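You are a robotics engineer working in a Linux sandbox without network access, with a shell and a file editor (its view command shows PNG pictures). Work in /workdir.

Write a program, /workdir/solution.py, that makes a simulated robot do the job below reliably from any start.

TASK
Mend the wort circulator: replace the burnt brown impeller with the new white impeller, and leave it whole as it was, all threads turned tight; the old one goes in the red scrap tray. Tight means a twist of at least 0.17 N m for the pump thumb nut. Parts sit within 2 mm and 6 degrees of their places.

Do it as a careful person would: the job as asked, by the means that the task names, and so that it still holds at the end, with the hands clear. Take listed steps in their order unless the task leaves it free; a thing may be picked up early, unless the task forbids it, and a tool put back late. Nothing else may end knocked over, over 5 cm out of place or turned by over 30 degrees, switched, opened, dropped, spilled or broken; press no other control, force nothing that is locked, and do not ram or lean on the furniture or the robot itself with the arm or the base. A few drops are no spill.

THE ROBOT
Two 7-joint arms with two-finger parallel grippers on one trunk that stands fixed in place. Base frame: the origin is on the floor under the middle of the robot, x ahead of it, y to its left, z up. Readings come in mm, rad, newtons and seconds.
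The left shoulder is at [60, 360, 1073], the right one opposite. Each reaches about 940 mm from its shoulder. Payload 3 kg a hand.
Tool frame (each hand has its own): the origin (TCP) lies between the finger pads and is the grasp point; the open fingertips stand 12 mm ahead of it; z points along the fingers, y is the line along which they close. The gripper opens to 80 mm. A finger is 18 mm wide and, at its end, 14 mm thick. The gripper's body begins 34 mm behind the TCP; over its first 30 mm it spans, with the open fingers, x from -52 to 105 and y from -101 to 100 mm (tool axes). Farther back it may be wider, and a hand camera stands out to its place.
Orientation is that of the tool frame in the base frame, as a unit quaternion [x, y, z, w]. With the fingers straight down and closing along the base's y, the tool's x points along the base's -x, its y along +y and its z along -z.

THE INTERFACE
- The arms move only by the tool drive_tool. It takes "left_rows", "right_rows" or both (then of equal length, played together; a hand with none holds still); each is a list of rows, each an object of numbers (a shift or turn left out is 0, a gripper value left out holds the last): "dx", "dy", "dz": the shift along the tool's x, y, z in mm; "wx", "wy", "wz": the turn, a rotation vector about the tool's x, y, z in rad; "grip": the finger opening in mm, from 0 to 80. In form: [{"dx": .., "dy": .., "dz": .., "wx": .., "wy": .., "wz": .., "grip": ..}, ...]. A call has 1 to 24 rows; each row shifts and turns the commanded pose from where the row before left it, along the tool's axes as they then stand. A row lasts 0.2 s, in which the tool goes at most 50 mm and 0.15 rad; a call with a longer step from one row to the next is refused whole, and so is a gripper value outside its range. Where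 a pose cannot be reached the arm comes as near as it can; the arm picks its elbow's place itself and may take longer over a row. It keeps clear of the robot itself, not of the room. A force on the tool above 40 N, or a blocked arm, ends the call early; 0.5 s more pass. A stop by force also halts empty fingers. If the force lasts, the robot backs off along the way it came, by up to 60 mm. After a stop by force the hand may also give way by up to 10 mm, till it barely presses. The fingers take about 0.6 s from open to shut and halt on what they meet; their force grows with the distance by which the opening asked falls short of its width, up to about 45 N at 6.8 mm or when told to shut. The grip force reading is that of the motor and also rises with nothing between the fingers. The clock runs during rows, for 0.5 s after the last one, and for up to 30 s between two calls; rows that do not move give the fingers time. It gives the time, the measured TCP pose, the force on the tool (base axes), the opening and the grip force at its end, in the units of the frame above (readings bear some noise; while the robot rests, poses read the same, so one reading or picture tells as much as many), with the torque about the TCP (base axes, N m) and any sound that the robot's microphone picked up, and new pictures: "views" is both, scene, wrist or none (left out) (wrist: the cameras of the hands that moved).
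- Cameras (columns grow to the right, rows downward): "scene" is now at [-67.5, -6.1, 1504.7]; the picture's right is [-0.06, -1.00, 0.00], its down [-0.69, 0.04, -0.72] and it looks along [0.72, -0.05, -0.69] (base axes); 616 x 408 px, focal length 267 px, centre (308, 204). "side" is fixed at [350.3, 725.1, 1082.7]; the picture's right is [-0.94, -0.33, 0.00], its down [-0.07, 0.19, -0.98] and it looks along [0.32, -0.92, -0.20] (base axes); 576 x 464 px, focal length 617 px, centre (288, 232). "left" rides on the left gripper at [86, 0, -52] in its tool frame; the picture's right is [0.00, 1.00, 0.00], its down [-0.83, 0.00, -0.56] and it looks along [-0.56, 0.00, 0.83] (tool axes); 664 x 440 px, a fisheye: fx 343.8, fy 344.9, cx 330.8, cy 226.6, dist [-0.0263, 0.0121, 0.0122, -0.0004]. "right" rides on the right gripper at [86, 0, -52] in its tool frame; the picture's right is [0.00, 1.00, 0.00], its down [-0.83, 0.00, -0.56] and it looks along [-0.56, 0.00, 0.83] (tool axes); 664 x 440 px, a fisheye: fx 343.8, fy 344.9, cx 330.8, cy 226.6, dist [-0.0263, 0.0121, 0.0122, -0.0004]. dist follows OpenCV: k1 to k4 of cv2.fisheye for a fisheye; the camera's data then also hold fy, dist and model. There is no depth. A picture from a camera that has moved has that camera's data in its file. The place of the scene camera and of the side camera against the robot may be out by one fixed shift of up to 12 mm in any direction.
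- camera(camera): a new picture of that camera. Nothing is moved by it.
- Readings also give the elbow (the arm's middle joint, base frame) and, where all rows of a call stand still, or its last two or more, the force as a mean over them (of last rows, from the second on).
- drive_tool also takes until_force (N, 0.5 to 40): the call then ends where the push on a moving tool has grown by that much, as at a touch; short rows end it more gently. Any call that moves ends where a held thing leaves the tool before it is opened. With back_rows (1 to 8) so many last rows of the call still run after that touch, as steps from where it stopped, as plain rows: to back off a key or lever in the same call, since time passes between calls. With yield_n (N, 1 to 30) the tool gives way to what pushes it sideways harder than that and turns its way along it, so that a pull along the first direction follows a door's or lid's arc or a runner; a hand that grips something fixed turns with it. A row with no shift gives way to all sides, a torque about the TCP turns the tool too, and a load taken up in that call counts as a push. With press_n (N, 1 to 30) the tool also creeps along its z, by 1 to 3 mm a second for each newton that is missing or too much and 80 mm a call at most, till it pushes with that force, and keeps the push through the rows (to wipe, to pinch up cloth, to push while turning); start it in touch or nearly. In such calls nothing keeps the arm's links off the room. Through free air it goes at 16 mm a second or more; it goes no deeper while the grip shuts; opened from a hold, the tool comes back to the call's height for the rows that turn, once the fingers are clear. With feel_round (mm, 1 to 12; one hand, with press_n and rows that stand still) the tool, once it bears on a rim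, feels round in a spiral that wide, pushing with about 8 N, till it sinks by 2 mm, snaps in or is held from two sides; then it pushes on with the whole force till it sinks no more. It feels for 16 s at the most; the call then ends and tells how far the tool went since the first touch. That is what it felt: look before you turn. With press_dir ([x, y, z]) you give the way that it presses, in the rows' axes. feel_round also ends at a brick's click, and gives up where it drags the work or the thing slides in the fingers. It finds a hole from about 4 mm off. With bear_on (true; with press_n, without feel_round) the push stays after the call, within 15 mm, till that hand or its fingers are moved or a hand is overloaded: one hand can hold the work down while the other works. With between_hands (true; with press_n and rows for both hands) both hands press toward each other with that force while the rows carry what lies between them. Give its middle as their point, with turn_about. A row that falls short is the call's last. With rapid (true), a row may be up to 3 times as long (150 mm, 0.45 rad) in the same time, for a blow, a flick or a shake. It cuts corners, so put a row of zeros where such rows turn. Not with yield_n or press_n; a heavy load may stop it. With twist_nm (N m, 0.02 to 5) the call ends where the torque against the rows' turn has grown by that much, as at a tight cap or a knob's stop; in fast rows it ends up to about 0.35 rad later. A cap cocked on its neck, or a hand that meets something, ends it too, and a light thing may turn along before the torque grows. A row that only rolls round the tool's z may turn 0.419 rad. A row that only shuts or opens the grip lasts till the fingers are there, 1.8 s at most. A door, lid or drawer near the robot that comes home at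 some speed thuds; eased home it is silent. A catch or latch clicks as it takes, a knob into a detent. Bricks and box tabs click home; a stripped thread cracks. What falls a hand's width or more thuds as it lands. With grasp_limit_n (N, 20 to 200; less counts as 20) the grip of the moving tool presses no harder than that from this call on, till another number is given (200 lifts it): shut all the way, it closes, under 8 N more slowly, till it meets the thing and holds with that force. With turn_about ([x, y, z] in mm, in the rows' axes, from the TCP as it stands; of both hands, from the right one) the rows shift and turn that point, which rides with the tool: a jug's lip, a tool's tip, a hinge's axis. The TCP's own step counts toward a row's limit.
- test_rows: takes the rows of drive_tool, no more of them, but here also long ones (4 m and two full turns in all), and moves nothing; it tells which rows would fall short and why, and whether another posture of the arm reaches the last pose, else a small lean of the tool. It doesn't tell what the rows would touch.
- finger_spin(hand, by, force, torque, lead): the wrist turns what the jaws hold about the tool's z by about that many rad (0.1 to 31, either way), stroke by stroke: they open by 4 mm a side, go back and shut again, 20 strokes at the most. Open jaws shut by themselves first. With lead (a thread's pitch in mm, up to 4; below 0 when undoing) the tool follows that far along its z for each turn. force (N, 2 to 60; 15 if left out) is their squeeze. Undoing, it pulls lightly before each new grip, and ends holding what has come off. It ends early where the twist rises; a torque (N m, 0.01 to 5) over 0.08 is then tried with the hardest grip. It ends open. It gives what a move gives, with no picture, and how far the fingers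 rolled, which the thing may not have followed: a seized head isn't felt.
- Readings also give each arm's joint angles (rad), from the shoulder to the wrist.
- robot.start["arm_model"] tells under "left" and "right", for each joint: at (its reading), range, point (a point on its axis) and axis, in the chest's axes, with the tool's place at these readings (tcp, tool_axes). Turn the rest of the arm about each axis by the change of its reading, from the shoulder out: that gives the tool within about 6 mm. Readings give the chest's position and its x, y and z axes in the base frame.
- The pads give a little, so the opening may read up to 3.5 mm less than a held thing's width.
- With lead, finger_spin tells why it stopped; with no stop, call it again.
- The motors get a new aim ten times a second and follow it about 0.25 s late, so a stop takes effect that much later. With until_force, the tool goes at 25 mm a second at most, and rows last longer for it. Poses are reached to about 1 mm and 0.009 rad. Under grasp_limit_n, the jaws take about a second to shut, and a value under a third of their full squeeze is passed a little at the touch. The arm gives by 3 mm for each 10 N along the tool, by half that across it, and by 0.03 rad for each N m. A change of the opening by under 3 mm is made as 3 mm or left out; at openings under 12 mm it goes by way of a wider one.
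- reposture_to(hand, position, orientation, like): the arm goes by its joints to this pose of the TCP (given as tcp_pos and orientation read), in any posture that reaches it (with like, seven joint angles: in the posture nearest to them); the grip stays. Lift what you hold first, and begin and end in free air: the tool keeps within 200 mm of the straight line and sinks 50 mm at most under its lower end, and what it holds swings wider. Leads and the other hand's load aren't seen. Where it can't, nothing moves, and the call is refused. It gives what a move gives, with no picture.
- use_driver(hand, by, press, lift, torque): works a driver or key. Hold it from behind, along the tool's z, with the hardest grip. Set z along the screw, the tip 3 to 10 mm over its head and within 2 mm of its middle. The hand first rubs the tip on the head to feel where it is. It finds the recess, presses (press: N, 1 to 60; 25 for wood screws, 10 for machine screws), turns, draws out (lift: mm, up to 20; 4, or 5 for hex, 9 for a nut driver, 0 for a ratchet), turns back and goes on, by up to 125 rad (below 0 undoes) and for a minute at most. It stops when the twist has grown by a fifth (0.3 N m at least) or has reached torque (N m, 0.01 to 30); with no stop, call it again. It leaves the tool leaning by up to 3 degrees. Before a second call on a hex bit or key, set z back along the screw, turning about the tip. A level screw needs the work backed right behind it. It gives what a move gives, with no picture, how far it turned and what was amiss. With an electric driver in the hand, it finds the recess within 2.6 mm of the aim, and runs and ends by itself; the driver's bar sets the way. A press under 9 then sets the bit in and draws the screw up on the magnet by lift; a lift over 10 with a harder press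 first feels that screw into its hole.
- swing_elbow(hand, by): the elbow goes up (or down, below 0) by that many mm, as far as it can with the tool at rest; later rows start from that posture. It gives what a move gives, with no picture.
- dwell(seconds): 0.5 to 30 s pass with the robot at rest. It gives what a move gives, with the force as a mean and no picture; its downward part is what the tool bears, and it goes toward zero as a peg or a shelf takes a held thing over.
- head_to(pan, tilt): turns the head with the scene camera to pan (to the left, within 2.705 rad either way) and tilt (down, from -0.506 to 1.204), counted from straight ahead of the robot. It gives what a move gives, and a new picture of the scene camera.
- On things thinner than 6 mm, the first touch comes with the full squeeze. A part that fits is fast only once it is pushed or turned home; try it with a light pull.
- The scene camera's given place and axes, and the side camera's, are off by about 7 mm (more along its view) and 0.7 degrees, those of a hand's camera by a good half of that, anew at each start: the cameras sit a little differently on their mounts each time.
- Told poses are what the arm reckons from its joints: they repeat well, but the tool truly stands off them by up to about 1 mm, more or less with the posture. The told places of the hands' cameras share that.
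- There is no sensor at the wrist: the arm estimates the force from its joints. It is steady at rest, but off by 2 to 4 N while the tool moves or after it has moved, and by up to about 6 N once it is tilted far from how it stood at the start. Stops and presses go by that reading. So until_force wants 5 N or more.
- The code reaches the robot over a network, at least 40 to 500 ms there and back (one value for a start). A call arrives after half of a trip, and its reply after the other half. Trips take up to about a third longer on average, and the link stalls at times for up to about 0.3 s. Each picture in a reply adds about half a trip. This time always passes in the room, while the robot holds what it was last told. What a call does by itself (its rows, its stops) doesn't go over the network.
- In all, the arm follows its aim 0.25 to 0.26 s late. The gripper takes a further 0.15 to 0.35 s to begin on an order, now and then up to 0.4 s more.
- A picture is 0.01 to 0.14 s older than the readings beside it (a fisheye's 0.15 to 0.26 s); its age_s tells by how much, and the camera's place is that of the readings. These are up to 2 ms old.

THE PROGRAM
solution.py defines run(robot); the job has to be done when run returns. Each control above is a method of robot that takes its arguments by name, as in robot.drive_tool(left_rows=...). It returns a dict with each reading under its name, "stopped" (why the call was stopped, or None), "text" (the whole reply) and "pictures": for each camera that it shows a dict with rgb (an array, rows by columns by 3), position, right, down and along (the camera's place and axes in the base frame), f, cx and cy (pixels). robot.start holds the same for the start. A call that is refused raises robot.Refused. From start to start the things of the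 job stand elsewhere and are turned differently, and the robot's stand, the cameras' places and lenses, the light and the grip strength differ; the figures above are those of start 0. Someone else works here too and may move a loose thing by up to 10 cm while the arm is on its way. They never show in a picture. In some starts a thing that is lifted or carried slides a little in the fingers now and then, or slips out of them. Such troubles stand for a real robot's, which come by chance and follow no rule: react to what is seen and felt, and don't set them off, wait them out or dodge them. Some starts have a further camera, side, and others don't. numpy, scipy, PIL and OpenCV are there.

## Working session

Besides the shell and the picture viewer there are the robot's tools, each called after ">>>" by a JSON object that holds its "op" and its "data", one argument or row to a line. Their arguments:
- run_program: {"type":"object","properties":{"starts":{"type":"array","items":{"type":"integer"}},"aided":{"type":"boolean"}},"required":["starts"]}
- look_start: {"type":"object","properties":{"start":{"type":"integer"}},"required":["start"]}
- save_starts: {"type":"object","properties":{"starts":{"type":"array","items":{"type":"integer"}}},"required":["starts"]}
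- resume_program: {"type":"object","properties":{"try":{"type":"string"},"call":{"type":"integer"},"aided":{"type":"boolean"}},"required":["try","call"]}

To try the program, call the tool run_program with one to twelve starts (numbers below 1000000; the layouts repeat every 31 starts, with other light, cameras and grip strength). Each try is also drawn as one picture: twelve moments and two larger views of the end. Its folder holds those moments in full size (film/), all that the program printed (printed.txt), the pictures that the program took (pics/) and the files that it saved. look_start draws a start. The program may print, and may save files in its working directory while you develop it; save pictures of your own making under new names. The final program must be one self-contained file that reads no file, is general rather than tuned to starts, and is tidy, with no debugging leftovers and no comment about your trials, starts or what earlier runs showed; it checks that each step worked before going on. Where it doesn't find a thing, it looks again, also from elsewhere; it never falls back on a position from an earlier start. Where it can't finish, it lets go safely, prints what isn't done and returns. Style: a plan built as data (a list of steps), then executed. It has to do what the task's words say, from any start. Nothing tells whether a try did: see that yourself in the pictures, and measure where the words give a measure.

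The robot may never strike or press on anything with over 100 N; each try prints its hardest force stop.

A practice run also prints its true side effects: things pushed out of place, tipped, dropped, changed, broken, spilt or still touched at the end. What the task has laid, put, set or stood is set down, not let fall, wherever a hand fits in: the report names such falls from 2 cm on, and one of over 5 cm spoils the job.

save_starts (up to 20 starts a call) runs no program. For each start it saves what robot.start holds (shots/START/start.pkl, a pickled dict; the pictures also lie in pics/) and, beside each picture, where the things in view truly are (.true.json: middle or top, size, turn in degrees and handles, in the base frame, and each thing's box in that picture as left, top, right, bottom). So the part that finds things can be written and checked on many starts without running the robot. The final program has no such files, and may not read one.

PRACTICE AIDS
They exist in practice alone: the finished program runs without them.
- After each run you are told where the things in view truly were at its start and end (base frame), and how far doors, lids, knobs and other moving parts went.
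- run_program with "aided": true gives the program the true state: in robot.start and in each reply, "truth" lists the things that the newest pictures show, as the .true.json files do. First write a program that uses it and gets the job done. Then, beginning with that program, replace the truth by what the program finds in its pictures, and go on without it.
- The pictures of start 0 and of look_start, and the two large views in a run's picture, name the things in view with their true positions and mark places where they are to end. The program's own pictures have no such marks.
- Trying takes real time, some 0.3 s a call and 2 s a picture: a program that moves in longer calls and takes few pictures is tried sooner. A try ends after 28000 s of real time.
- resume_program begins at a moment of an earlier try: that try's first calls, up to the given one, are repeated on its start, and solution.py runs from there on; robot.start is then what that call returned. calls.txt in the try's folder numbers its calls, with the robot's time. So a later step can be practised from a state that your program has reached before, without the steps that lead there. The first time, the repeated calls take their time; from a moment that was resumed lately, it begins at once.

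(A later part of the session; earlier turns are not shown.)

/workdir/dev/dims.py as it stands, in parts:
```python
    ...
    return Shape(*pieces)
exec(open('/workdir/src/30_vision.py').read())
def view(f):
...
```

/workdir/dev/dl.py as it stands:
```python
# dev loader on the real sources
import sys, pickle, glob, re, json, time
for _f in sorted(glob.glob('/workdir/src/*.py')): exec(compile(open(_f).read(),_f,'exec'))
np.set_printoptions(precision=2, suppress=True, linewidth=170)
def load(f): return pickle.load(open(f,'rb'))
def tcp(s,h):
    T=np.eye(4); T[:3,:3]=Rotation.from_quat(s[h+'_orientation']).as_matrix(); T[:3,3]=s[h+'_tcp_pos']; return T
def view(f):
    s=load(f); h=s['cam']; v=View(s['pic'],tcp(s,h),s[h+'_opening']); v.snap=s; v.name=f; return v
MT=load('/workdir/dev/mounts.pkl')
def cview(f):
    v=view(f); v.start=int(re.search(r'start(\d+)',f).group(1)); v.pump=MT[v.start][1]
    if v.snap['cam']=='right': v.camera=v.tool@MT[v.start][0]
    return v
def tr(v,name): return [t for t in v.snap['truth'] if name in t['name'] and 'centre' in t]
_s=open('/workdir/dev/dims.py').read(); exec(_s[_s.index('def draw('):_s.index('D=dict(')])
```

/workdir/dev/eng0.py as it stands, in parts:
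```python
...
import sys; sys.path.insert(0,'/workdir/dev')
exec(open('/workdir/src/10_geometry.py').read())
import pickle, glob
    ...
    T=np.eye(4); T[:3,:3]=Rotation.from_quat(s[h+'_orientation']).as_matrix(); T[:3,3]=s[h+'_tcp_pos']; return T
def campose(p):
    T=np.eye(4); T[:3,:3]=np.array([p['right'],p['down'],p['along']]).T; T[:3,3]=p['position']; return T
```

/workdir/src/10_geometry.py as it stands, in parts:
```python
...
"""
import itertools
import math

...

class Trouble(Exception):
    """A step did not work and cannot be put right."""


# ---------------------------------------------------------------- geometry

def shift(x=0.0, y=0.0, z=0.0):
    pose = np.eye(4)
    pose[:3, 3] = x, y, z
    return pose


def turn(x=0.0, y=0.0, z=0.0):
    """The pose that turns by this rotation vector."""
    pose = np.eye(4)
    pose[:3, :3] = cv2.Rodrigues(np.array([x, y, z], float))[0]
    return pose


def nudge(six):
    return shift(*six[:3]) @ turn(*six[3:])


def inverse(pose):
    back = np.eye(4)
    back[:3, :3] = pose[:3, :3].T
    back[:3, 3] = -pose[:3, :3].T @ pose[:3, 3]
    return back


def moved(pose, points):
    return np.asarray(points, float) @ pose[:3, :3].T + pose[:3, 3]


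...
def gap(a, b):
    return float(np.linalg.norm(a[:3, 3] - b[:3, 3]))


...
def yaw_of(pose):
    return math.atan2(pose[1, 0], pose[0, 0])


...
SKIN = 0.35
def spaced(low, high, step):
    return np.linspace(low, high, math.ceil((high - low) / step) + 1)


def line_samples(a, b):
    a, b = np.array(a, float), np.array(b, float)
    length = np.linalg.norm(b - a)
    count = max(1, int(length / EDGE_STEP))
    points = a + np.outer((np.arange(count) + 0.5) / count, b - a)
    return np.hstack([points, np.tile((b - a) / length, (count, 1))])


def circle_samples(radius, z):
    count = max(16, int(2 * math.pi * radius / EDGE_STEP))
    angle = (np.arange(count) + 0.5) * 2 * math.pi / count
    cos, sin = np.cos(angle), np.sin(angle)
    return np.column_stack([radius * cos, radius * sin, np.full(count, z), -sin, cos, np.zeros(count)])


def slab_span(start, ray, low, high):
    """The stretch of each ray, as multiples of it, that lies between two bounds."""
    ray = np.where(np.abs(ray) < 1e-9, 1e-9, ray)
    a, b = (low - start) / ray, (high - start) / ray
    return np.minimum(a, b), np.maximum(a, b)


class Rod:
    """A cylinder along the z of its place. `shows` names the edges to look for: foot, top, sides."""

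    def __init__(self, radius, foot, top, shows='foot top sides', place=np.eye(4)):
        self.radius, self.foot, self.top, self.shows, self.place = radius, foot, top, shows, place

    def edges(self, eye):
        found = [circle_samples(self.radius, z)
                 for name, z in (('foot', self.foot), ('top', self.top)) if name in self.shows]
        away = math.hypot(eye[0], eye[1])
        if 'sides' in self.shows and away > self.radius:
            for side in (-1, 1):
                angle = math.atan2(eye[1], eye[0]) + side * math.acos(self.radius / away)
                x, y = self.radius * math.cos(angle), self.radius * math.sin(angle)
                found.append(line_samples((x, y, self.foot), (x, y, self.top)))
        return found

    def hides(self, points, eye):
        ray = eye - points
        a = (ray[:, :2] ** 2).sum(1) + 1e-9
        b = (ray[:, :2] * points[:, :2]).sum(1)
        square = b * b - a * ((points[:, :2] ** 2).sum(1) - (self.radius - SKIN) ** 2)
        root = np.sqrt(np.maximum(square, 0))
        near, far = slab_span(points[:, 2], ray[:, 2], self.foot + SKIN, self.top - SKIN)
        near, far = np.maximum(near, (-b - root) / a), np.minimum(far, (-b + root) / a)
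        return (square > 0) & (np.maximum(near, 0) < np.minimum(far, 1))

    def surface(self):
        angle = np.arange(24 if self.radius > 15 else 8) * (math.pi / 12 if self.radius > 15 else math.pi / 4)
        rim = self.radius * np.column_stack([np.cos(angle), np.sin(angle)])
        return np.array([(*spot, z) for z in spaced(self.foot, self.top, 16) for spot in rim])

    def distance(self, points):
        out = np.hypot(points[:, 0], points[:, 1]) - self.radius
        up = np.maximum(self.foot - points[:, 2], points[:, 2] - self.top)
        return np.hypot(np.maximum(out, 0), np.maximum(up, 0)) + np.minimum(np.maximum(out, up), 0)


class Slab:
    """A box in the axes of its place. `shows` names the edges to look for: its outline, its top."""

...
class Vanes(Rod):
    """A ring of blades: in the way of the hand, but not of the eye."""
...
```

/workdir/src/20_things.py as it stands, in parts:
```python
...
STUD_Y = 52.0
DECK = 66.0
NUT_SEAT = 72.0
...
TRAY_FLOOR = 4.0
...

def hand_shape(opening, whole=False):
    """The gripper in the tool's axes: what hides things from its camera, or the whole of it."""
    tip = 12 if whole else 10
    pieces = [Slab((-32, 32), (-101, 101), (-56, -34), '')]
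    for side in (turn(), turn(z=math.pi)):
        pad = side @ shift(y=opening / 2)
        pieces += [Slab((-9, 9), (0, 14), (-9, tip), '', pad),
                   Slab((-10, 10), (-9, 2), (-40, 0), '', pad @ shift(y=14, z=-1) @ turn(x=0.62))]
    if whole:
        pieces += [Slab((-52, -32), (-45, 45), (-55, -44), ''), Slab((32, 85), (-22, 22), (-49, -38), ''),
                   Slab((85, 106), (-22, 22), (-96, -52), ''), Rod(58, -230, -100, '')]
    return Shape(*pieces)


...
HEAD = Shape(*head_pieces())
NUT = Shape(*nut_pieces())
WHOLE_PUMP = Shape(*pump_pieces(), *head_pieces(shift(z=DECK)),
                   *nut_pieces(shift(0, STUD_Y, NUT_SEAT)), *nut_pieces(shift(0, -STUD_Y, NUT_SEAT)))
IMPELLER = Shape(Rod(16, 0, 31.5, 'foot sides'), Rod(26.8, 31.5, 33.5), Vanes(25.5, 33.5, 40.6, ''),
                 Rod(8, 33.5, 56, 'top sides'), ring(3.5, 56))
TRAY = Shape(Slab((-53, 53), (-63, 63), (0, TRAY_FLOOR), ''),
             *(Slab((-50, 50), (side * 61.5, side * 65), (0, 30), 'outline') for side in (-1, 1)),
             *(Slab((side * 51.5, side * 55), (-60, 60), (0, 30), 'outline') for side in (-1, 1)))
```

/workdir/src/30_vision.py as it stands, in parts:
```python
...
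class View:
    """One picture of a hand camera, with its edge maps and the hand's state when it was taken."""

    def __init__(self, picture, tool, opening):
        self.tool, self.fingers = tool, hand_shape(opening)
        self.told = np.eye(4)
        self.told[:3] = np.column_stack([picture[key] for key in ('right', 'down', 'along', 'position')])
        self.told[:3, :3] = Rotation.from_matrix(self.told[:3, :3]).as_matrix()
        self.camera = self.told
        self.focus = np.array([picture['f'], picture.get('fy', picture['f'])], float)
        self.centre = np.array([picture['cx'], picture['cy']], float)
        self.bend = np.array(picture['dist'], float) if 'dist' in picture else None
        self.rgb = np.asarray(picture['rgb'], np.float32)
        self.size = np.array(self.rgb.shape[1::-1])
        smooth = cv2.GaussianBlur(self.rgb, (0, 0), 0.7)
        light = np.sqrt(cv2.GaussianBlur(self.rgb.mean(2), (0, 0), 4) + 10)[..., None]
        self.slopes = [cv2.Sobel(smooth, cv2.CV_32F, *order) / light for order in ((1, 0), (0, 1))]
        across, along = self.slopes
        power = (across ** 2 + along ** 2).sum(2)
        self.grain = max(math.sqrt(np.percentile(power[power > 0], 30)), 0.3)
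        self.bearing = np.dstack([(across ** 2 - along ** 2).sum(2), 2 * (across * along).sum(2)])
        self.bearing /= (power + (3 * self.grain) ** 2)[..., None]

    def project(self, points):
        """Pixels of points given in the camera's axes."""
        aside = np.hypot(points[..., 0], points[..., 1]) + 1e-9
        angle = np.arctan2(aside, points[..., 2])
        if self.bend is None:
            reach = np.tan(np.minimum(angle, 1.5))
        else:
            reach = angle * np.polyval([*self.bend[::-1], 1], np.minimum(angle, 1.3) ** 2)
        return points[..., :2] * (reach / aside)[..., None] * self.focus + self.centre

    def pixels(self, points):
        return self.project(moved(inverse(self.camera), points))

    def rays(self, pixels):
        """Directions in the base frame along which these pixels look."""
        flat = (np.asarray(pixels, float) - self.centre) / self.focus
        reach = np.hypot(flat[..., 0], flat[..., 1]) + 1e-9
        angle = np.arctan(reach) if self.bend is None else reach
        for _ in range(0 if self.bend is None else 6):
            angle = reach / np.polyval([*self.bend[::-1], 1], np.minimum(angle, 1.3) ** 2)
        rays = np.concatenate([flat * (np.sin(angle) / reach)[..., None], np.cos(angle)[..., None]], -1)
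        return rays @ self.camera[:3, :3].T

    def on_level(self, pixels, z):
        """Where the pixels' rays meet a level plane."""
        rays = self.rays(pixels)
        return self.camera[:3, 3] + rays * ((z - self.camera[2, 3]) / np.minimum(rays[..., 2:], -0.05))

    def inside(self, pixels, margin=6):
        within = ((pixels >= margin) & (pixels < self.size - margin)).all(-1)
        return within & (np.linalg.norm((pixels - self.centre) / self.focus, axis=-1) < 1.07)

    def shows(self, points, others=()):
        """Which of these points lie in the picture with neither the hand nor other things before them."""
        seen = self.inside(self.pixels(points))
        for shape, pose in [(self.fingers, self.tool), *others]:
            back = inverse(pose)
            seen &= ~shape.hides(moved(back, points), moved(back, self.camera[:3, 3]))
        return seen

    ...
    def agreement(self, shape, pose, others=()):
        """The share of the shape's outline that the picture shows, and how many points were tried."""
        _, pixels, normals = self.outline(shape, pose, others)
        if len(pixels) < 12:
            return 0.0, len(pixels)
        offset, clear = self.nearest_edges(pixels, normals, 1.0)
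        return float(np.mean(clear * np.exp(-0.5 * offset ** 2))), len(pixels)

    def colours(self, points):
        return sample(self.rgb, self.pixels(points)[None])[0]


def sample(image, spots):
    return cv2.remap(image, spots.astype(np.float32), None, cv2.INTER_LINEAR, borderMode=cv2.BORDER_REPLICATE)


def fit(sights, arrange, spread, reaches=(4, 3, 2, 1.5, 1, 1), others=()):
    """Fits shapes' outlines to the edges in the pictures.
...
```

View /workdir/dev/a.png

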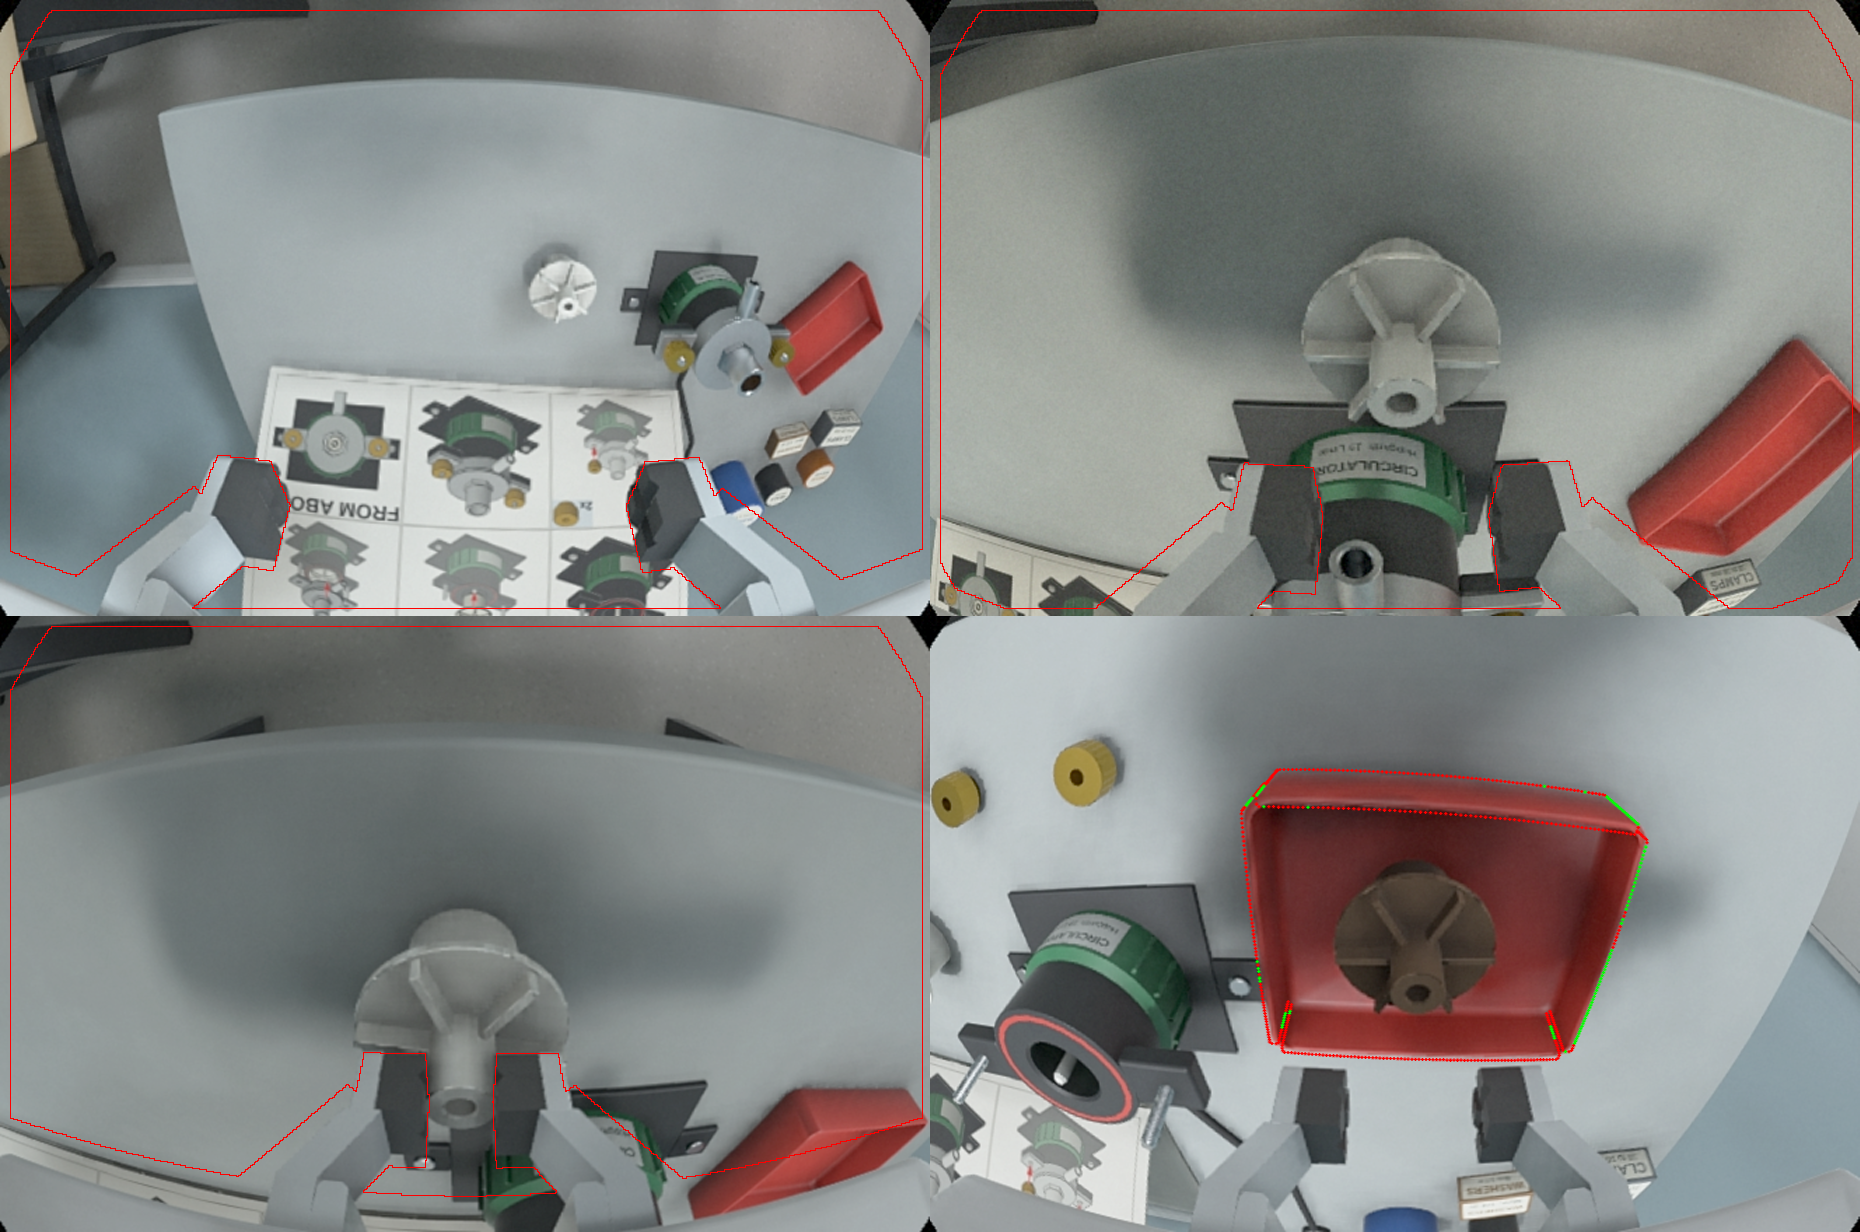

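```bash
cd /workdir && grep -h -i "thud" runs/013_start8/printed.txt | cut -c1-300 | head -3; python3 - <<'E'
s=open('/workdir/src/10_geometry.py').read()
a=s.index('class Rod:')
s=s[:a]+'''class Rod:
    """A cylinder along the z of its place.

    `shows` names the edges to look for (foot, top, sides), `stops` what it is in the way of.
    """

    def __init__(self, radius, foot, top, shows='foot top sides', place=np.eye(4), stops='hand eye'):
        self.radius, self.foot, self.top = radius, foot, top
        self.shows, self.place, self.stops = shows, place, stops
        self.rims = [circle_samples(radius, z) for name, z in (('foot', foot), ('top', top)) if name in shows]

    def edges(self, eye):
        away = math.hypot(eye[0], eye[1])
        if 'sides' not in self.shows or away <= self.radius:
            return self.rims
        angles = math.atan2(eye[1], eye[0]) + np.array([-1, 1]) * math.acos(self.radius / away)
        return self.rims + [line_samples((x, y, self.foot), (x, y, self.top))
                            for x, y in self.radius * np.column_stack([np.cos(angles), np.sin(angles)])]

    def hides(self, points, eye):
        ray = eye - points
        a = (ray[:, :2] ** 2).sum(1) + 1e-9
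        b = (ray[:, :2] * points[:, :2]).sum(1)
        square = b * b - a * ((points[:, :2] ** 2).sum(1) - (self.radius - SKIN) ** 2)
        root = np.sqrt(np.maximum(square, 0))
        near, far = span(points[:, 2], ray[:, 2], self.foot + SKIN, self.top - SKIN)
        near, far = np.maximum(near, (-b - root) / a), np.minimum(far, (-b + root) / a)
        return (square > 0) & (np.maximum(near, 0) < np.minimum(far, 1))

    def surface(self):
        angles = np.linspace(0, 2 * math.pi, 24 if self.radius > 15 else 8, endpoint=False)
        rim = self.radius * np.column_stack([np.cos(angles), np.sin(angles)])
        return np.array([(*spot, z) for z in spaced(self.foot, self.top, max(16, self.radius)) for spot in rim])

    def distance(self, points):
        out = np.hypot(points[:, 0], points[:, 1]) - self.radius
        up = np.maximum(self.foot - points[:, 2], points[:, 2] - self.top)
        return np.hypot(np.maximum(out, 0), np.maximum(up, 0)) + np.minimum(np.maximum(out, up), 0)


class Slab:
    """A box in the axes of its place. Its edges to look for are its outline and those of its top."""

    def __init__(self, xs, ys, zs, shows='outline top', place=np.eye(4), stops='hand eye'):
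        self.bounds = np.sort(np.array([xs, ys, zs], float), axis=1)
        self.low, self.high = self.bounds.T
        self.shows, self.place, self.stops, self.lines = shows, place, stops, []
        for axes in itertools.combinations(range(3), 2) if shows else ():
            for ends in itertools.product((0, 1), repeat=2):
                start, stop = self.low.copy(), self.high.copy()
                start[list(axes)] = stop[list(axes)] = self.bounds[axes, ends]
                self.lines.append((list(zip(axes, ends)), line_samples(start, stop)))

    def edges(self, eye):
        facing = np.column_stack([eye < self.low, eye > self.high])
        return [line for faces, line in self.lines
                if facing[faces[0]] != facing[faces[1]] or ('top' in self.shows and (2, 1) in faces)]

    def hides(self, points, eye):
        return box_hides(points, eye, self.low + SKIN, self.high - SKIN)

    def surface(self):
        grid = np.array(list(itertools.product(*(spaced(*bound, 12) for bound in self.bounds))))
        return grid[self.distance(grid) > -0.01]

    def distance(self, points):
        return box_distance(points, self.low, self.high)


def ring(radius, z, place=np.eye(4)):
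    """A circle drawn on a face, such as the mouth of a hole."""
    return Rod(radius, z, z, 'top', place, stops='')


class Shape:
    """A thing made of rods and slabs. All points and eyes are given in its own axes."""

    def __init__(self, *pieces):
        self.pieces = [(piece, inverse(piece.place)) for piece in pieces]
        self.solids = [(piece, back) for piece, back in self.pieces if 'hand' in piece.stops]
        points = np.vstack([moved(piece.place, piece.surface()) for piece, _ in self.solids])
        self.low, self.high = points.min(0), points.max(0)
        self.points = points[self.distance(points) > -1]

    def outline(self, eye):
        """Points and directions of the edges that can be seen from the eye."""
        found = np.vstack([np.hstack([moved(piece.place, edge[:, :3]), edge[:, 3:] @ piece.place[:3, :3].T])
                           for piece, back in self.pieces for edge in piece.edges(moved(back, eye))])
        return found[~self.hides(found[:, :3], eye)]

    def hides(self, points, eye):
        hidden = box_hides(points, eye, self.low, self.high)
        if hidden.any():
            hidden[hidden] = np.any([piece.hides(moved(back, points[hidden]), moved(back, eye))
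                                     for piece, back in self.pieces if 'eye' in piece.stops], axis=0)
        return hidden

    def distance(self, points):
        """How far the points are from the shape: exact up to 30 mm, a lower bound beyond."""
        far = box_distance(points, self.low, self.high)
        near = far < 30
        if near.any():
            far[near] = np.min([piece.distance(moved(back, points[near])) for piece, back in self.solids], axis=0)
        return far
'''
s=s.replace('def slab_span(','def span(').replace('''    return np.minimum(a, b), np.maximum(a, b)
''','''    return np.minimum(a, b), np.maximum(a, b)


def box_hides(points, eye, low, high):
    near, far = span(points, eye - points, low, high)
    return np.maximum(near.max(1), 0) < np.minimum(far.min(1), 1)


def box_distance(points, low, high):
    out = np.maximum(low - points, points - high)
    return np.linalg.norm(np.maximum(out, 0), axis=1) + np.minimum(out.max(1), 0)
''')
s=s.replace("import itertools\n","import functools\nimport itertools\n")
s=s.replace('''class Trouble(Exception):
    """A step did not work and cannot be put right."""
''','''class Trouble(Exception):
    """A step cannot be finished."""


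class Mishap(Trouble):
    """Something went wrong that another attempt may put right."""
''')
s=s.replace('''def inverse(pose):''','''def about(point, change):
    """The same change, with its turn made about a point."""
    return shift(*point) @ change @ shift(*-np.asarray(point))


def inverse(pose):''')
open('/workdir/src/10_geometry.py','w').write(s)

s=open('/workdir/src/20_things.py').read()
s=s.replace("def hand_shape(","@functools.lru_cache(None)\ndef hand_shape(").replace("Vanes(25.5, 33.5, 40.6, '')","Rod(25.5, 33.5, 40.6, '', stops='hand')")
s=s.replace("(-10, 10), (-9, 2), (-40, 0)","(-10, 10), (-9, 1), (-38, 0)").replace("(-56, -34)","(-46, -34)")
s=s.replace("Rod(58, -230, -100, '')]","Rod(58, -230, -100, ''),\n                   Slab((-32, 32), (-101, 101), (-100, -99), '')]")
s=s[:s.index('TRAY = ')]+'''TRAY = Shape(Slab((-54, 54), (-64, 64), (0, 29), 'outline', stops=''),
             Slab((-52, 52), (-62, 62), (0, TRAY_FLOOR), ''),
             *(Slab((-53, 53), (side * 60, side * 64), (0, 29), '') for side in (-1, 1)),
             *(Slab((side * 50, side * 54), (-63, 63), (0, 29), '') for side in (-1, 1)))

# Bounds on green over red and on blue over red, with the picture's own cast taken out.
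TINTS = {'yellow': ((0.65, 1.1), (0.0, 0.58)), 'brown': ((0.5, 0.95), (0.3, 0.84)),
         'red': ((0.0, 0.55), (0.0, 0.55)), 'plain': ((0.87, 1.35), (0.8, 1.4))}


class Thing:
    """A loose thing, and where it is believed to be.

    middle: height of its middle on its axis. tilts: the tilts in degrees at which it can lie.
    holds: (height on its axis, width) where the fingers can take it. period: the turn about its
    axis after which it looks the same, or 0 if it is round. seat: its pose on the pump.
    entry: how far above its seat it first meets the pump.
    """

    def __init__(self, name, shape, tint, middle, tilts=(0,), holds=(), period=0.0, seat=None, entry=0.0):
        self.name, self.shape, self.tint, self.middle = name, shape, tint, np.array([0, 0, middle], float)
        self.tilts, self.holds, self.period, self.seat, self.entry = tilts, holds, period, seat, entry
        self.core = self.middle + 0.7 * (shape.points[::len(shape.points) // 20] - self.middle)
        self.pose = None

    def place(self):
        return moved(self.pose, self.middle)

    def resting(self, tilt):
        """Its pose when it lies at this tilt on the plane z = 0, with its middle over the origin."""
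        pose = turn(y=math.radians(tilt)) @ shift(*-self.middle)
        return shift(z=-moved(pose, self.shape.points)[:, 2].min()) @ pose

    def rests(self, tilts=None):
        """The ways in which it can lie on a plane, in steps of turn."""
        found = []
        for tilt in self.tilts if tilts is None else tilts:
            period = 2 * math.pi if tilt % 180 else self.period
            step = 7 / self.shape.high[:2].max()
            found += [turn(z=yaw) @ self.resting(tilt) for yaw in np.arange(0, period or step, step)]
        return found


def thumb_nut(name, y):
    return Thing(name, NUT, 'yellow', 10.5, (0, 54, 90, 180), ((15, 23.2), (18, 23.2)),
                 seat=shift(0, y, NUT_SEAT), entry=19)


def impeller(name, tint):
    return Thing(name, IMPELLER, tint, 32, (0, 72, 139, 180), ((57, 16), (12, 32)), seat=shift(z=36), entry=33)


def all_things():
    things = [thumb_nut('right nut', -STUD_Y), thumb_nut('left nut', STUD_Y),
              Thing('head', HEAD, 'plain', 5, holds=((42, 27),), period=2 * math.pi, seat=shift(z=DECK), entry=25),
              impeller('old impeller', 'brown'), impeller('new impeller', 'plain'),
              Thing('tray', TRAY, 'red', 2, period=math.pi)]
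    return {thing.name: thing for thing in things}
'''
open('/workdir/src/20_things.py','w').write(s)

s=open('/workdir/src/30_vision.py').read()
a=s.index('    def __init__(self, picture'); b=s.index('    def project(')
s=s[:a]+'''    def __init__(self, picture, tool, opening, mount):
        self.tool, self.camera, self.fingers = tool, tool @ mount, hand_shape(round(opening))
        self.focus = np.array([picture['f'], picture['fy']], float)
        self.centre = np.array([picture['cx'], picture['cy']], float)
        self.bend = [*picture['dist'][::-1], 1]
        rgb = np.asarray(picture['rgb'], np.float32)
        self.size = np.array(rgb.shape[1::-1])
        smooth = cv2.GaussianBlur(rgb, (0, 0), 0.7)
        light = np.sqrt(cv2.GaussianBlur(rgb.mean(2), (0, 0), 4) + 10)[..., None]
        across, down = self.slopes = [cv2.Sobel(smooth, cv2.CV_32F, *order) / light for order in ((1, 0), (0, 1))]
        power = (across ** 2 + down ** 2).sum(2)
        self.grain = max(math.sqrt(np.percentile(power, 30)), 0.3)
        self.bearing = np.dstack([(across ** 2 - down ** 2).sum(2), 2 * (across * down).sum(2)])
        self.bearing /= (power + (3 * self.grain) ** 2)[..., None]
        colour = cv2.GaussianBlur(rgb, (0, 0), 1.2) + 1
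        ratios = colour[..., 1:] / colour[..., :1]
        greyish = (np.abs(np.log(ratios)) < 0.4).all(2) & (colour[..., 1] > 40)
        self.ratios = ratios / (np.median(ratios[greyish], axis=0) if greyish.any() else 1)
        self.maps = {}

    def tinted(self, tint):
        if tint not in self.maps:
            low, high = np.array(TINTS[tint]).T
            self.maps[tint] = ((self.ratios > low) & (self.ratios < high)).all(2).astype(np.float32)
        return self.maps[tint]

    def bearings(self, blur):
        """The directions of the edges as doubled angles, spread over so many pixels."""
        blur = round(2 * min(max(blur, 0.5), 6)) / 2
        if blur not in self.maps:
            self.maps[blur] = cv2.GaussianBlur(self.bearing, (0, 0), blur) * math.hypot(1, blur / 1.5)
        return self.maps[blur]

'''+s[b:]
s=s.replace('''        if self.bend is None:
            reach = np.tan(np.minimum(angle, 1.5))
        else:
            reach = angle * np.polyval([*self.bend[::-1], 1], np.minimum(angle, 1.3) ** 2)
''','''        reach = angle * np.polyval(self.bend, np.minimum(angle, 1.3) ** 2)
''')
s=s.replace('''        reach = np.hypot(flat[..., 0], flat[..., 1]) + 1e-9
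        angle = np.arctan(reach) if self.bend is None else reach
        for _ in range(0 if self.bend is None else 6):
            angle = reach / np.polyval([*self.bend[::-1], 1], np.minimum(angle, 1.3) ** 2)
''','''        angle = reach = np.hypot(flat[..., 0], flat[..., 1]) + 1e-9
        for _ in range(6):
            angle = reach / np.polyval(self.bend, np.minimum(angle, 1.3) ** 2)
''')
a=s.index('    def on_level('); b=s.index('    def inside(')
s=s[:a]+s[b:]
s=s.replace('''
    def colours(self, points):
        return sample(self.rgb, self.pixels(points)[None])[0]
''','')
s+='''

def refine(views, shape, pose, axes, spread, others=(), reaches=(4, 3, 2, 1.5, 1, 1)):
    """The pose near the given one that fits best. spread: how far it may shift along and turn about the axes."""
    def nudged(values):
        return axes @ nudge(values) @ inverse(axes) @ pose

    sights = [(view, shape) for view in views]
    return nudged(fit(sights, lambda values: [(view.camera, nudged(values)) for view in views],
                      spread, reaches, others))


def likeness(views, thing, pose, others):
    """How well the pictures bear out the thing at this pose, from 0 to 1."""
    shares, counts = np.array([view.agreement(thing.shape, pose, others) for view in views]).T
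    core = moved(pose, thing.core)
    tints = np.concatenate([sample(view.tinted(thing.tint), view.pixels(core)[None])[0][view.shows(core, others)]
                            for view in views])
    if len(tints) < 4 or tints.mean() < 0.5:
        return 0.0
    return float(shares @ counts / (counts.sum() + 6))


TILE = 48.0
TILE_STEP = 3.0
TILE_SHIFTS = np.array([(x, y, 0) for x, y in itertools.product(np.arange(-22.5, 23, TILE_STEP), repeat=2)])


def sweep(views, thing, pose, others):
    """Slides the thing over a level tile round the pose. Gives the best score and the pose that has it."""
    core = moved(pose, thing.core)
    views = [view for view in views if view.shows(core).mean() > 0.3]
    tint = np.max([np.zeros(len(TILE_SHIFTS))] + [
        sample(view.tinted(thing.tint), view.pixels(core + TILE_SHIFTS[:, None])).mean(1) for view in views], axis=0)
    shifts = TILE_SHIFTS[tint > 0.45]
    if not len(shifts):
        return 0.0, pose
    total, weight = np.zeros(len(shifts)), 0.5
    for view in views:
        points, _, normals = view.outline(thing.shape, pose, others)
        if len(points) < 20:
            continue
        keep = slice(None, None, len(points) // 70 + 1)
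        (across, down), points = normals[keep].T, moved(pose, points[keep])
        bearings = view.bearings(0.4 * TILE_STEP * view.focus[0] / gap(view.camera, pose))
        found = sample(bearings, view.pixels(points + shifts[:, None]))
        total += (found[..., 0] * (across ** 2 - down ** 2) + found[..., 1] * 2 * across * down).mean(1)
        weight += 1
    return total.max() / weight, shift(*shifts[total.argmax()]) @ pose


def settle_on(views, thing, pose, others):
    """Fits a thing that rests on something near the pose. Gives its likeness and its pose."""
    level = abs(pose[2, 2]) > 0.99
    spread = (4, 4, 0.15, 0.002, 0.002, 0.1) if level else (4, 4, 1, 0.03, 0.03, 0.15)
    pose = refine(views, thing.shape, pose, shift(*moved(pose, thing.middle)), spread, others)
    buried = any(shape.distance(moved(inverse(place) @ pose, thing.core)).mean() < 0 for shape, place in others)
    return (0.0 if buried else likeness(views, thing, pose, others)), pose


def search(views, thing, poses, others):
    """Looks for the thing in the tiles round these poses. Gives the best likeness and its pose."""
    swept = sorted((sweep(views, thing, pose, others) for pose in poses), key=lambda found: -found[0])
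    fitted = [settle_on(views, thing, pose, others) for score, pose in swept[:8] if score > 0.08]
    return max(fitted, key=lambda found: found[0], default=(0.0, None))


def pump_in(view):
    """Finds the whole pump by its pair of brass nuts. Gives the agreement and the pump's pose."""
    _, _, stats, middles = cv2.connectedComponentsWithStats(view.tinted('yellow').astype(np.uint8))
    blobs = [(ray / -ray[2], area) for ray, area in zip(view.rays(middles[1:]), stats[1:, cv2.CC_STAT_AREA])
             if area > 40 and ray[2] < -0.3]
    best = 0.0, None
    for (a, area_a), (b, area_b) in itertools.combinations(blobs, 2):
        depth = 2 * STUD_Y / (np.linalg.norm(a - b) + 1e-9)
        sizes = [area / (math.pi * (12 * view.focus[0] / (depth * np.linalg.norm(ray))) ** 2)
                 for ray, area in ((a, area_a), (b, area_b))]
        if not (100 < depth < 550 and 0.25 < min(sizes) and 0.6 < max(sizes) < 1.8):
            continue
        middle = view.camera[:3, 3] + depth * (a + b) / 2 - (0, 0, NUT_SEAT + 11)
        ahead = np.array([(a - b)[1], (b - a)[0]])
        ahead *= np.sign(ahead @ middle[:2])
        pose = shift(*middle) @ turn(z=math.atan2(ahead[1], ahead[0]))
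        pose = refine([view], WHOLE_PUMP, pose, pose @ shift(z=NUT_SEAT), (10, 10, 15, 0.01, 0.01, 0.1),
                      reaches=(8, 6, 4, 3, 2, 2, 1.5, 1, 1))
        share, count = view.agreement(WHOLE_PUMP, pose)
        if count > 500 and share > best[0]:
            best = share, shift(*pose[:3, 3]) @ turn(z=yaw_of(pose))
    return best


class Table:
    """A map of the table round the pump: its front edge, and where things stand that have no model."""

    CELL = 4.0
    XS, YS = np.arange(-280, 320, CELL), np.arange(-500, 440, CELL)

    def __init__(self, pump, views, known):
        self.pump, self.back, self.z = pump, inverse(pump), pump[2, 3]
        xs, ys = np.meshgrid(self.XS, self.YS, indexing='ij')
        cells = moved(pump, np.dstack([xs, ys, 0 * xs]))
        flat = cells.reshape(-1, 3)
        covered = np.min([shape.distance(moved(inverse(pose), flat + (0, 0, 15))) for shape, pose in known], axis=0)
        seeds = (covered > 22) & (covered < 30)
        top = covered < 22
        for view in views:
            top |= self.bare_in(view, flat, seeds, known)
        top = cv2.morphologyEx(top.reshape(xs.shape).astype(np.uint8), cv2.MORPH_CLOSE, np.ones((3, 3))) > 0
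        before = np.cumsum(top, axis=0) == 0
        before[:, ~top.any(0)] = True
        clutter = ~top & ~before
        self.to_edge = self.distances(~before)
        self.to_clutter = self.distances(~clutter) - self.distances(clutter)
        self.to_top = self.distances(~top)
        self.spots = cells[::5, ::5][((self.to_edge > 30) & (self.to_clutter > 25))[::5, ::5]]

    @staticmethod
    def bare_in(view, cells, seeds, known):
        """Which cells the picture shows as one plain surface with the ground round the known things."""
        edges = np.linalg.norm(view.bearings(1), axis=2) > 0.45
        plain = (~edges & (view.tinted('plain') > 0)).astype(np.uint8)
        _, regions = cv2.connectedComponents(cv2.morphologyEx(plain, cv2.MORPH_OPEN, np.ones((7, 7))), connectivity=4)
        seen = view.shows(cells, known)
        columns, rows = np.clip(view.pixels(cells).round().astype(int), 0, view.size - 1).T
        region = np.where(seen, regions[rows, columns], 0)
        votes = np.bincount(region[seeds], minlength=regions.max() + 1)
        votes[0] = 0
        return (votes > max(20, 0.15 * votes.max()))[region]

    def distances(self, mask):
        return self.CELL * cv2.distanceTransform(mask.astype(np.uint8), cv2.DIST_L2, 5)

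    def look_up(self, chart, points):
        index = np.rint((moved(self.back, points)[..., :2] - (self.XS[0], self.YS[0])) / self.CELL).astype(int)
        index = np.clip(index, 0, np.array(chart.shape) - 1)
        return chart[index[..., 0], index[..., 1]]

    def clearance(self, points):
        """Room between points and the clutter, which is taken to rise steeply from its border."""
        away = self.look_up(self.to_clutter, points)
        return np.maximum(away, 0.45 * (points[..., 2] - self.z - np.minimum(35 - 2 * away, 250)))

    def tiles(self, point, radius):
        """Middles of search tiles on the table within a radius of a point."""
        steps = TILE * np.arange(-math.ceil(radius / TILE), math.ceil(radius / TILE) + 1)
        spots = np.array([(point[0] + x, point[1] + y, self.z) for x in steps for y in steps
                          if math.hypot(x, y) < radius + TILE / 2])
        return spots[self.look_up(self.to_top, spots) < TILE]
'''
open('/workdir/src/30_vision.py','w').write(s)

s=open('/workdir/dev/dl.py').read()
s=s.replace("v=View(s['pic'],tcp(s,h),s[h+'_opening']); v.snap=s;","v=View(s['pic'],tcp(s,h),s[h+'_opening'],inverse(tcp(s,h))@campose(s['pic'])); v.rgb=np.asarray(s['pic']['rgb'],np.float32); v.snap=s;")
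s=s.replace("def view(f):","def campose(p):\n    T=np.eye(4); T[:3,:3]=np.array([p['right'],p['down'],p['along']]).T; T[:3,3]=p['position']; return T\ndef view(f):")
open('/workdir/dev/dl.py','w').write(s)
E
cat > dev/t1.py <<'E'
exec(open('/workdir/dev/dl.py').read())
for st in range(40):
    s=load('shots/%d/start.pkl'%st); T=[]
    for f in glob.glob('shots/%d/pics/*.true.json'%st):
        j=json.load(open(f)); T+=j if isinstance(j,list) else j.get('things',j)
    n=np.unique(np.array([t.get('centre') or t.get('middle') for t in T if 'nut' in t['name']]),axis=0)
    out=[]; t0=time.time()
    for h in ('right','left'):
        v=View(s['pictures'][h],tcp(s,h),80,inverse(tcp(s,h))@campose(s['pictures'][h]))
        a,P=pump_in(v)
        out.append('%.2f %s'%(a,None if P is None else (np.round(P[:3,3]-n.mean(0)+[0,0,80]) if len(n)==2 else np.round(P[:3,3]),round(np.degrees(yaw_of(P))))))
    print(st,*out,'%.1fs'%(time.time()-t0),sep=' | ')
E
python3 dev/t1.py 2>&1 | sed 's/array//g'
```

```text
go t=56.4 right [ 634.1 -111.8  900.9] [ 0.   -0.11  0.  ] F [0.2, -0.7, 0.1] T [-0.04, 0.06, 0.12] open 0.0 28.6 stopped in row 9 (right hand): heard: thud
0 | 0.70 (([  4.,   5., -11.]), 0) | 0.68 (([ 2., -5., -4.]), 0) | 0.5s
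1 | 0.66 (([ 3., -2., -0.]), 0) | 0.72 (([-6., -2., -6.]), 0) | 0.7s
2 | 0.72 (([-5.,  1.,  1.]), 0) | 0.75 (([-5., -1.,  2.]), 0) | 0.7s
3 | 0.65 (([ 5., -1., -9.]), 0) | 0.69 (([ 6., -6., -9.]), 0) | 0.7s
4 | 0.66 (([-3.,  1.,  6.]), -1) | 0.65 (([ 6.,  3., -3.]), 0) | 0.6s
5 | 0.66 (([-3., -5., -1.]), -45) | 0.67 (([  8.,  -3., -10.]), -45) | 0.5s
6 | 0.70 (([-1.,  0., -2.]), 0) | 0.73 (([-2., -1.,  2.]), 0) | 0.5s
7 | 0.68 (([-8.,  0.,  3.]), 0) | 0.72 (([ 4., -3., -2.]), 0) | 0.5s
8 | 0.62 (([-0., -4.,  3.]), 0) | 0.62 (([-2.,  2., -7.]), 0) | 0.3s
9 | 0.71 (([ 3., -1., -9.]), 0) | 0.63 (([ 1.,  3., -8.]), 0) | 0.5s
10 | 0.60 (([-3., -1., -1.]), 0) | 0.74 (([  4.,   0., -10.]), 0) | 0.5s
11 | 0.68 (([ 4.,  1., -3.]), 0) | 0.72 (([ 1., -3., -2.]), 0) | 0.3s
12 | 0.65 (([ 2.,  2., -2.]), 0) | 0.71 (([-4., -4.,  6.]), 0) | 0.5s
13 | 0.63 (([  3.,  -3., -11.]), 0) | 0.70 (([ 3., -3.,  5.]), 0) | 0.4s
14 | 0.68 (([  6.,  -1., -17.]), 0) | 0.67 (([12., -2., -3.]), 0) | 0.5s
15 | 0.70 (([ 5.,  2., -4.]), -45) | 0.66 (([ 4., -6., -4.]), -45) | 0.6s
16 | 0.70 (([-1.,  3., -3.]), -45) | 0.68 (([ 2., -5., -4.]), -45) | 0.8s
17 | 0.66 (([ 4., -5., -7.]), 0) | 0.62 (([-1., -7.,  4.]), 0) | 0.4s
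18 | 0.68 (([ 2.,  2., -3.]), 0) | 0.71 (([-6.,  1., -7.]), 0) | 0.5s
19 | 0.65 (([-0., -3., -2.]), 0) | 0.66 (([-4., -1.,  3.]), 0) | 0.5s
20 | 0.66 (([  6.,  -1., -10.]), 0) | 0.68 (([ 4., -2., -9.]), 0) | 0.5s
21 | 0.69 (([-2.,  2., -7.]), 0) | 0.70 (([-1.,  2.,  5.]), 0) | 0.9s
22 | 0.68 (([-1., -3.,  2.]), 0) | 0.64 (([ 2., -5., -5.]), 0) | 0.7s
23 | 0.70 (([ 1.,  0., -6.]), 0) | 0.67 (([-1., -5.,  0.]), 0) | 0.5s
24 | 0.57 (([  6.,  -2., -10.]), 0) | 0.72 (([ 0., -3.,  0.]), 0) | 0.4s
25 | 0.69 (([-5.,  2.,  1.]), 0) | 0.58 (([-6., -5.,  3.]), 0) | 0.6s
26 | 0.64 (([ 0., -0.,  0.]), 0) | 0.64 (([  9.,   0., -16.]), 0) | 0.5s
27 | 0.71 (([ 1., -2., -4.]), -45) | 0.65 (([-1., -4., -6.]), -45) | 0.8s
28 | 0.67 (([-4., -3.,  2.]), 0) | 0.73 (([ 3., -8., -3.]), 0) | 0.5s
29 | 0.69 (([  3.,  -1., -10.]), 0) | 0.68 (([-9., -4., -6.]), -1) | 0.4s
30 | 0.59 (([  0.,  -3., -12.]), 0) | 0.63 (([-1., -3.,  4.]), 0) | 0.3s
31 | 0.60 (([ 4., -3., -6.]), 0) | 0.74 (([ 0., -3.,  3.]), -1) | 0.3s
32 | 0.71 (([-1., -0., -7.]), 0) | 0.69 (([ 8., -3.,  4.]), 0) | 0.6s
33 | 0.72 (([ 1., -1.,  2.]), -1) | 0.71 (([ 1., -4., -0.]), 0) | 0.8s
34 | 0.68 (([0., 3., 4.]), 0) | 0.70 (([-1.,  1., -6.]), 0) | 0.6s
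35 | 0.64 (([-2., -2., -7.]), 0) | 0.72 (([-5., -1., -1.]), 0) | 0.8s
36 | 0.67 (([-9.,  1.,  3.]), -45) | 0.72 (([ 3., -0., -9.]), -45) | 0.7s
37 | 0.68 (([ 7.,  1., -1.]), -1) | 0.63 (([ 1., -2., -4.]), 0) | 0.5s
38 | 0.59 (([ 5., -1., -1.]), 0) | 0.66 (([ 6., -3., -5.]), 0) | 0.5s
39 | 0.61 (([ 7.,  2., -5.]), 0) | 0.72 (([ 6., -3.,  2.]), 0) | 0.5s
```

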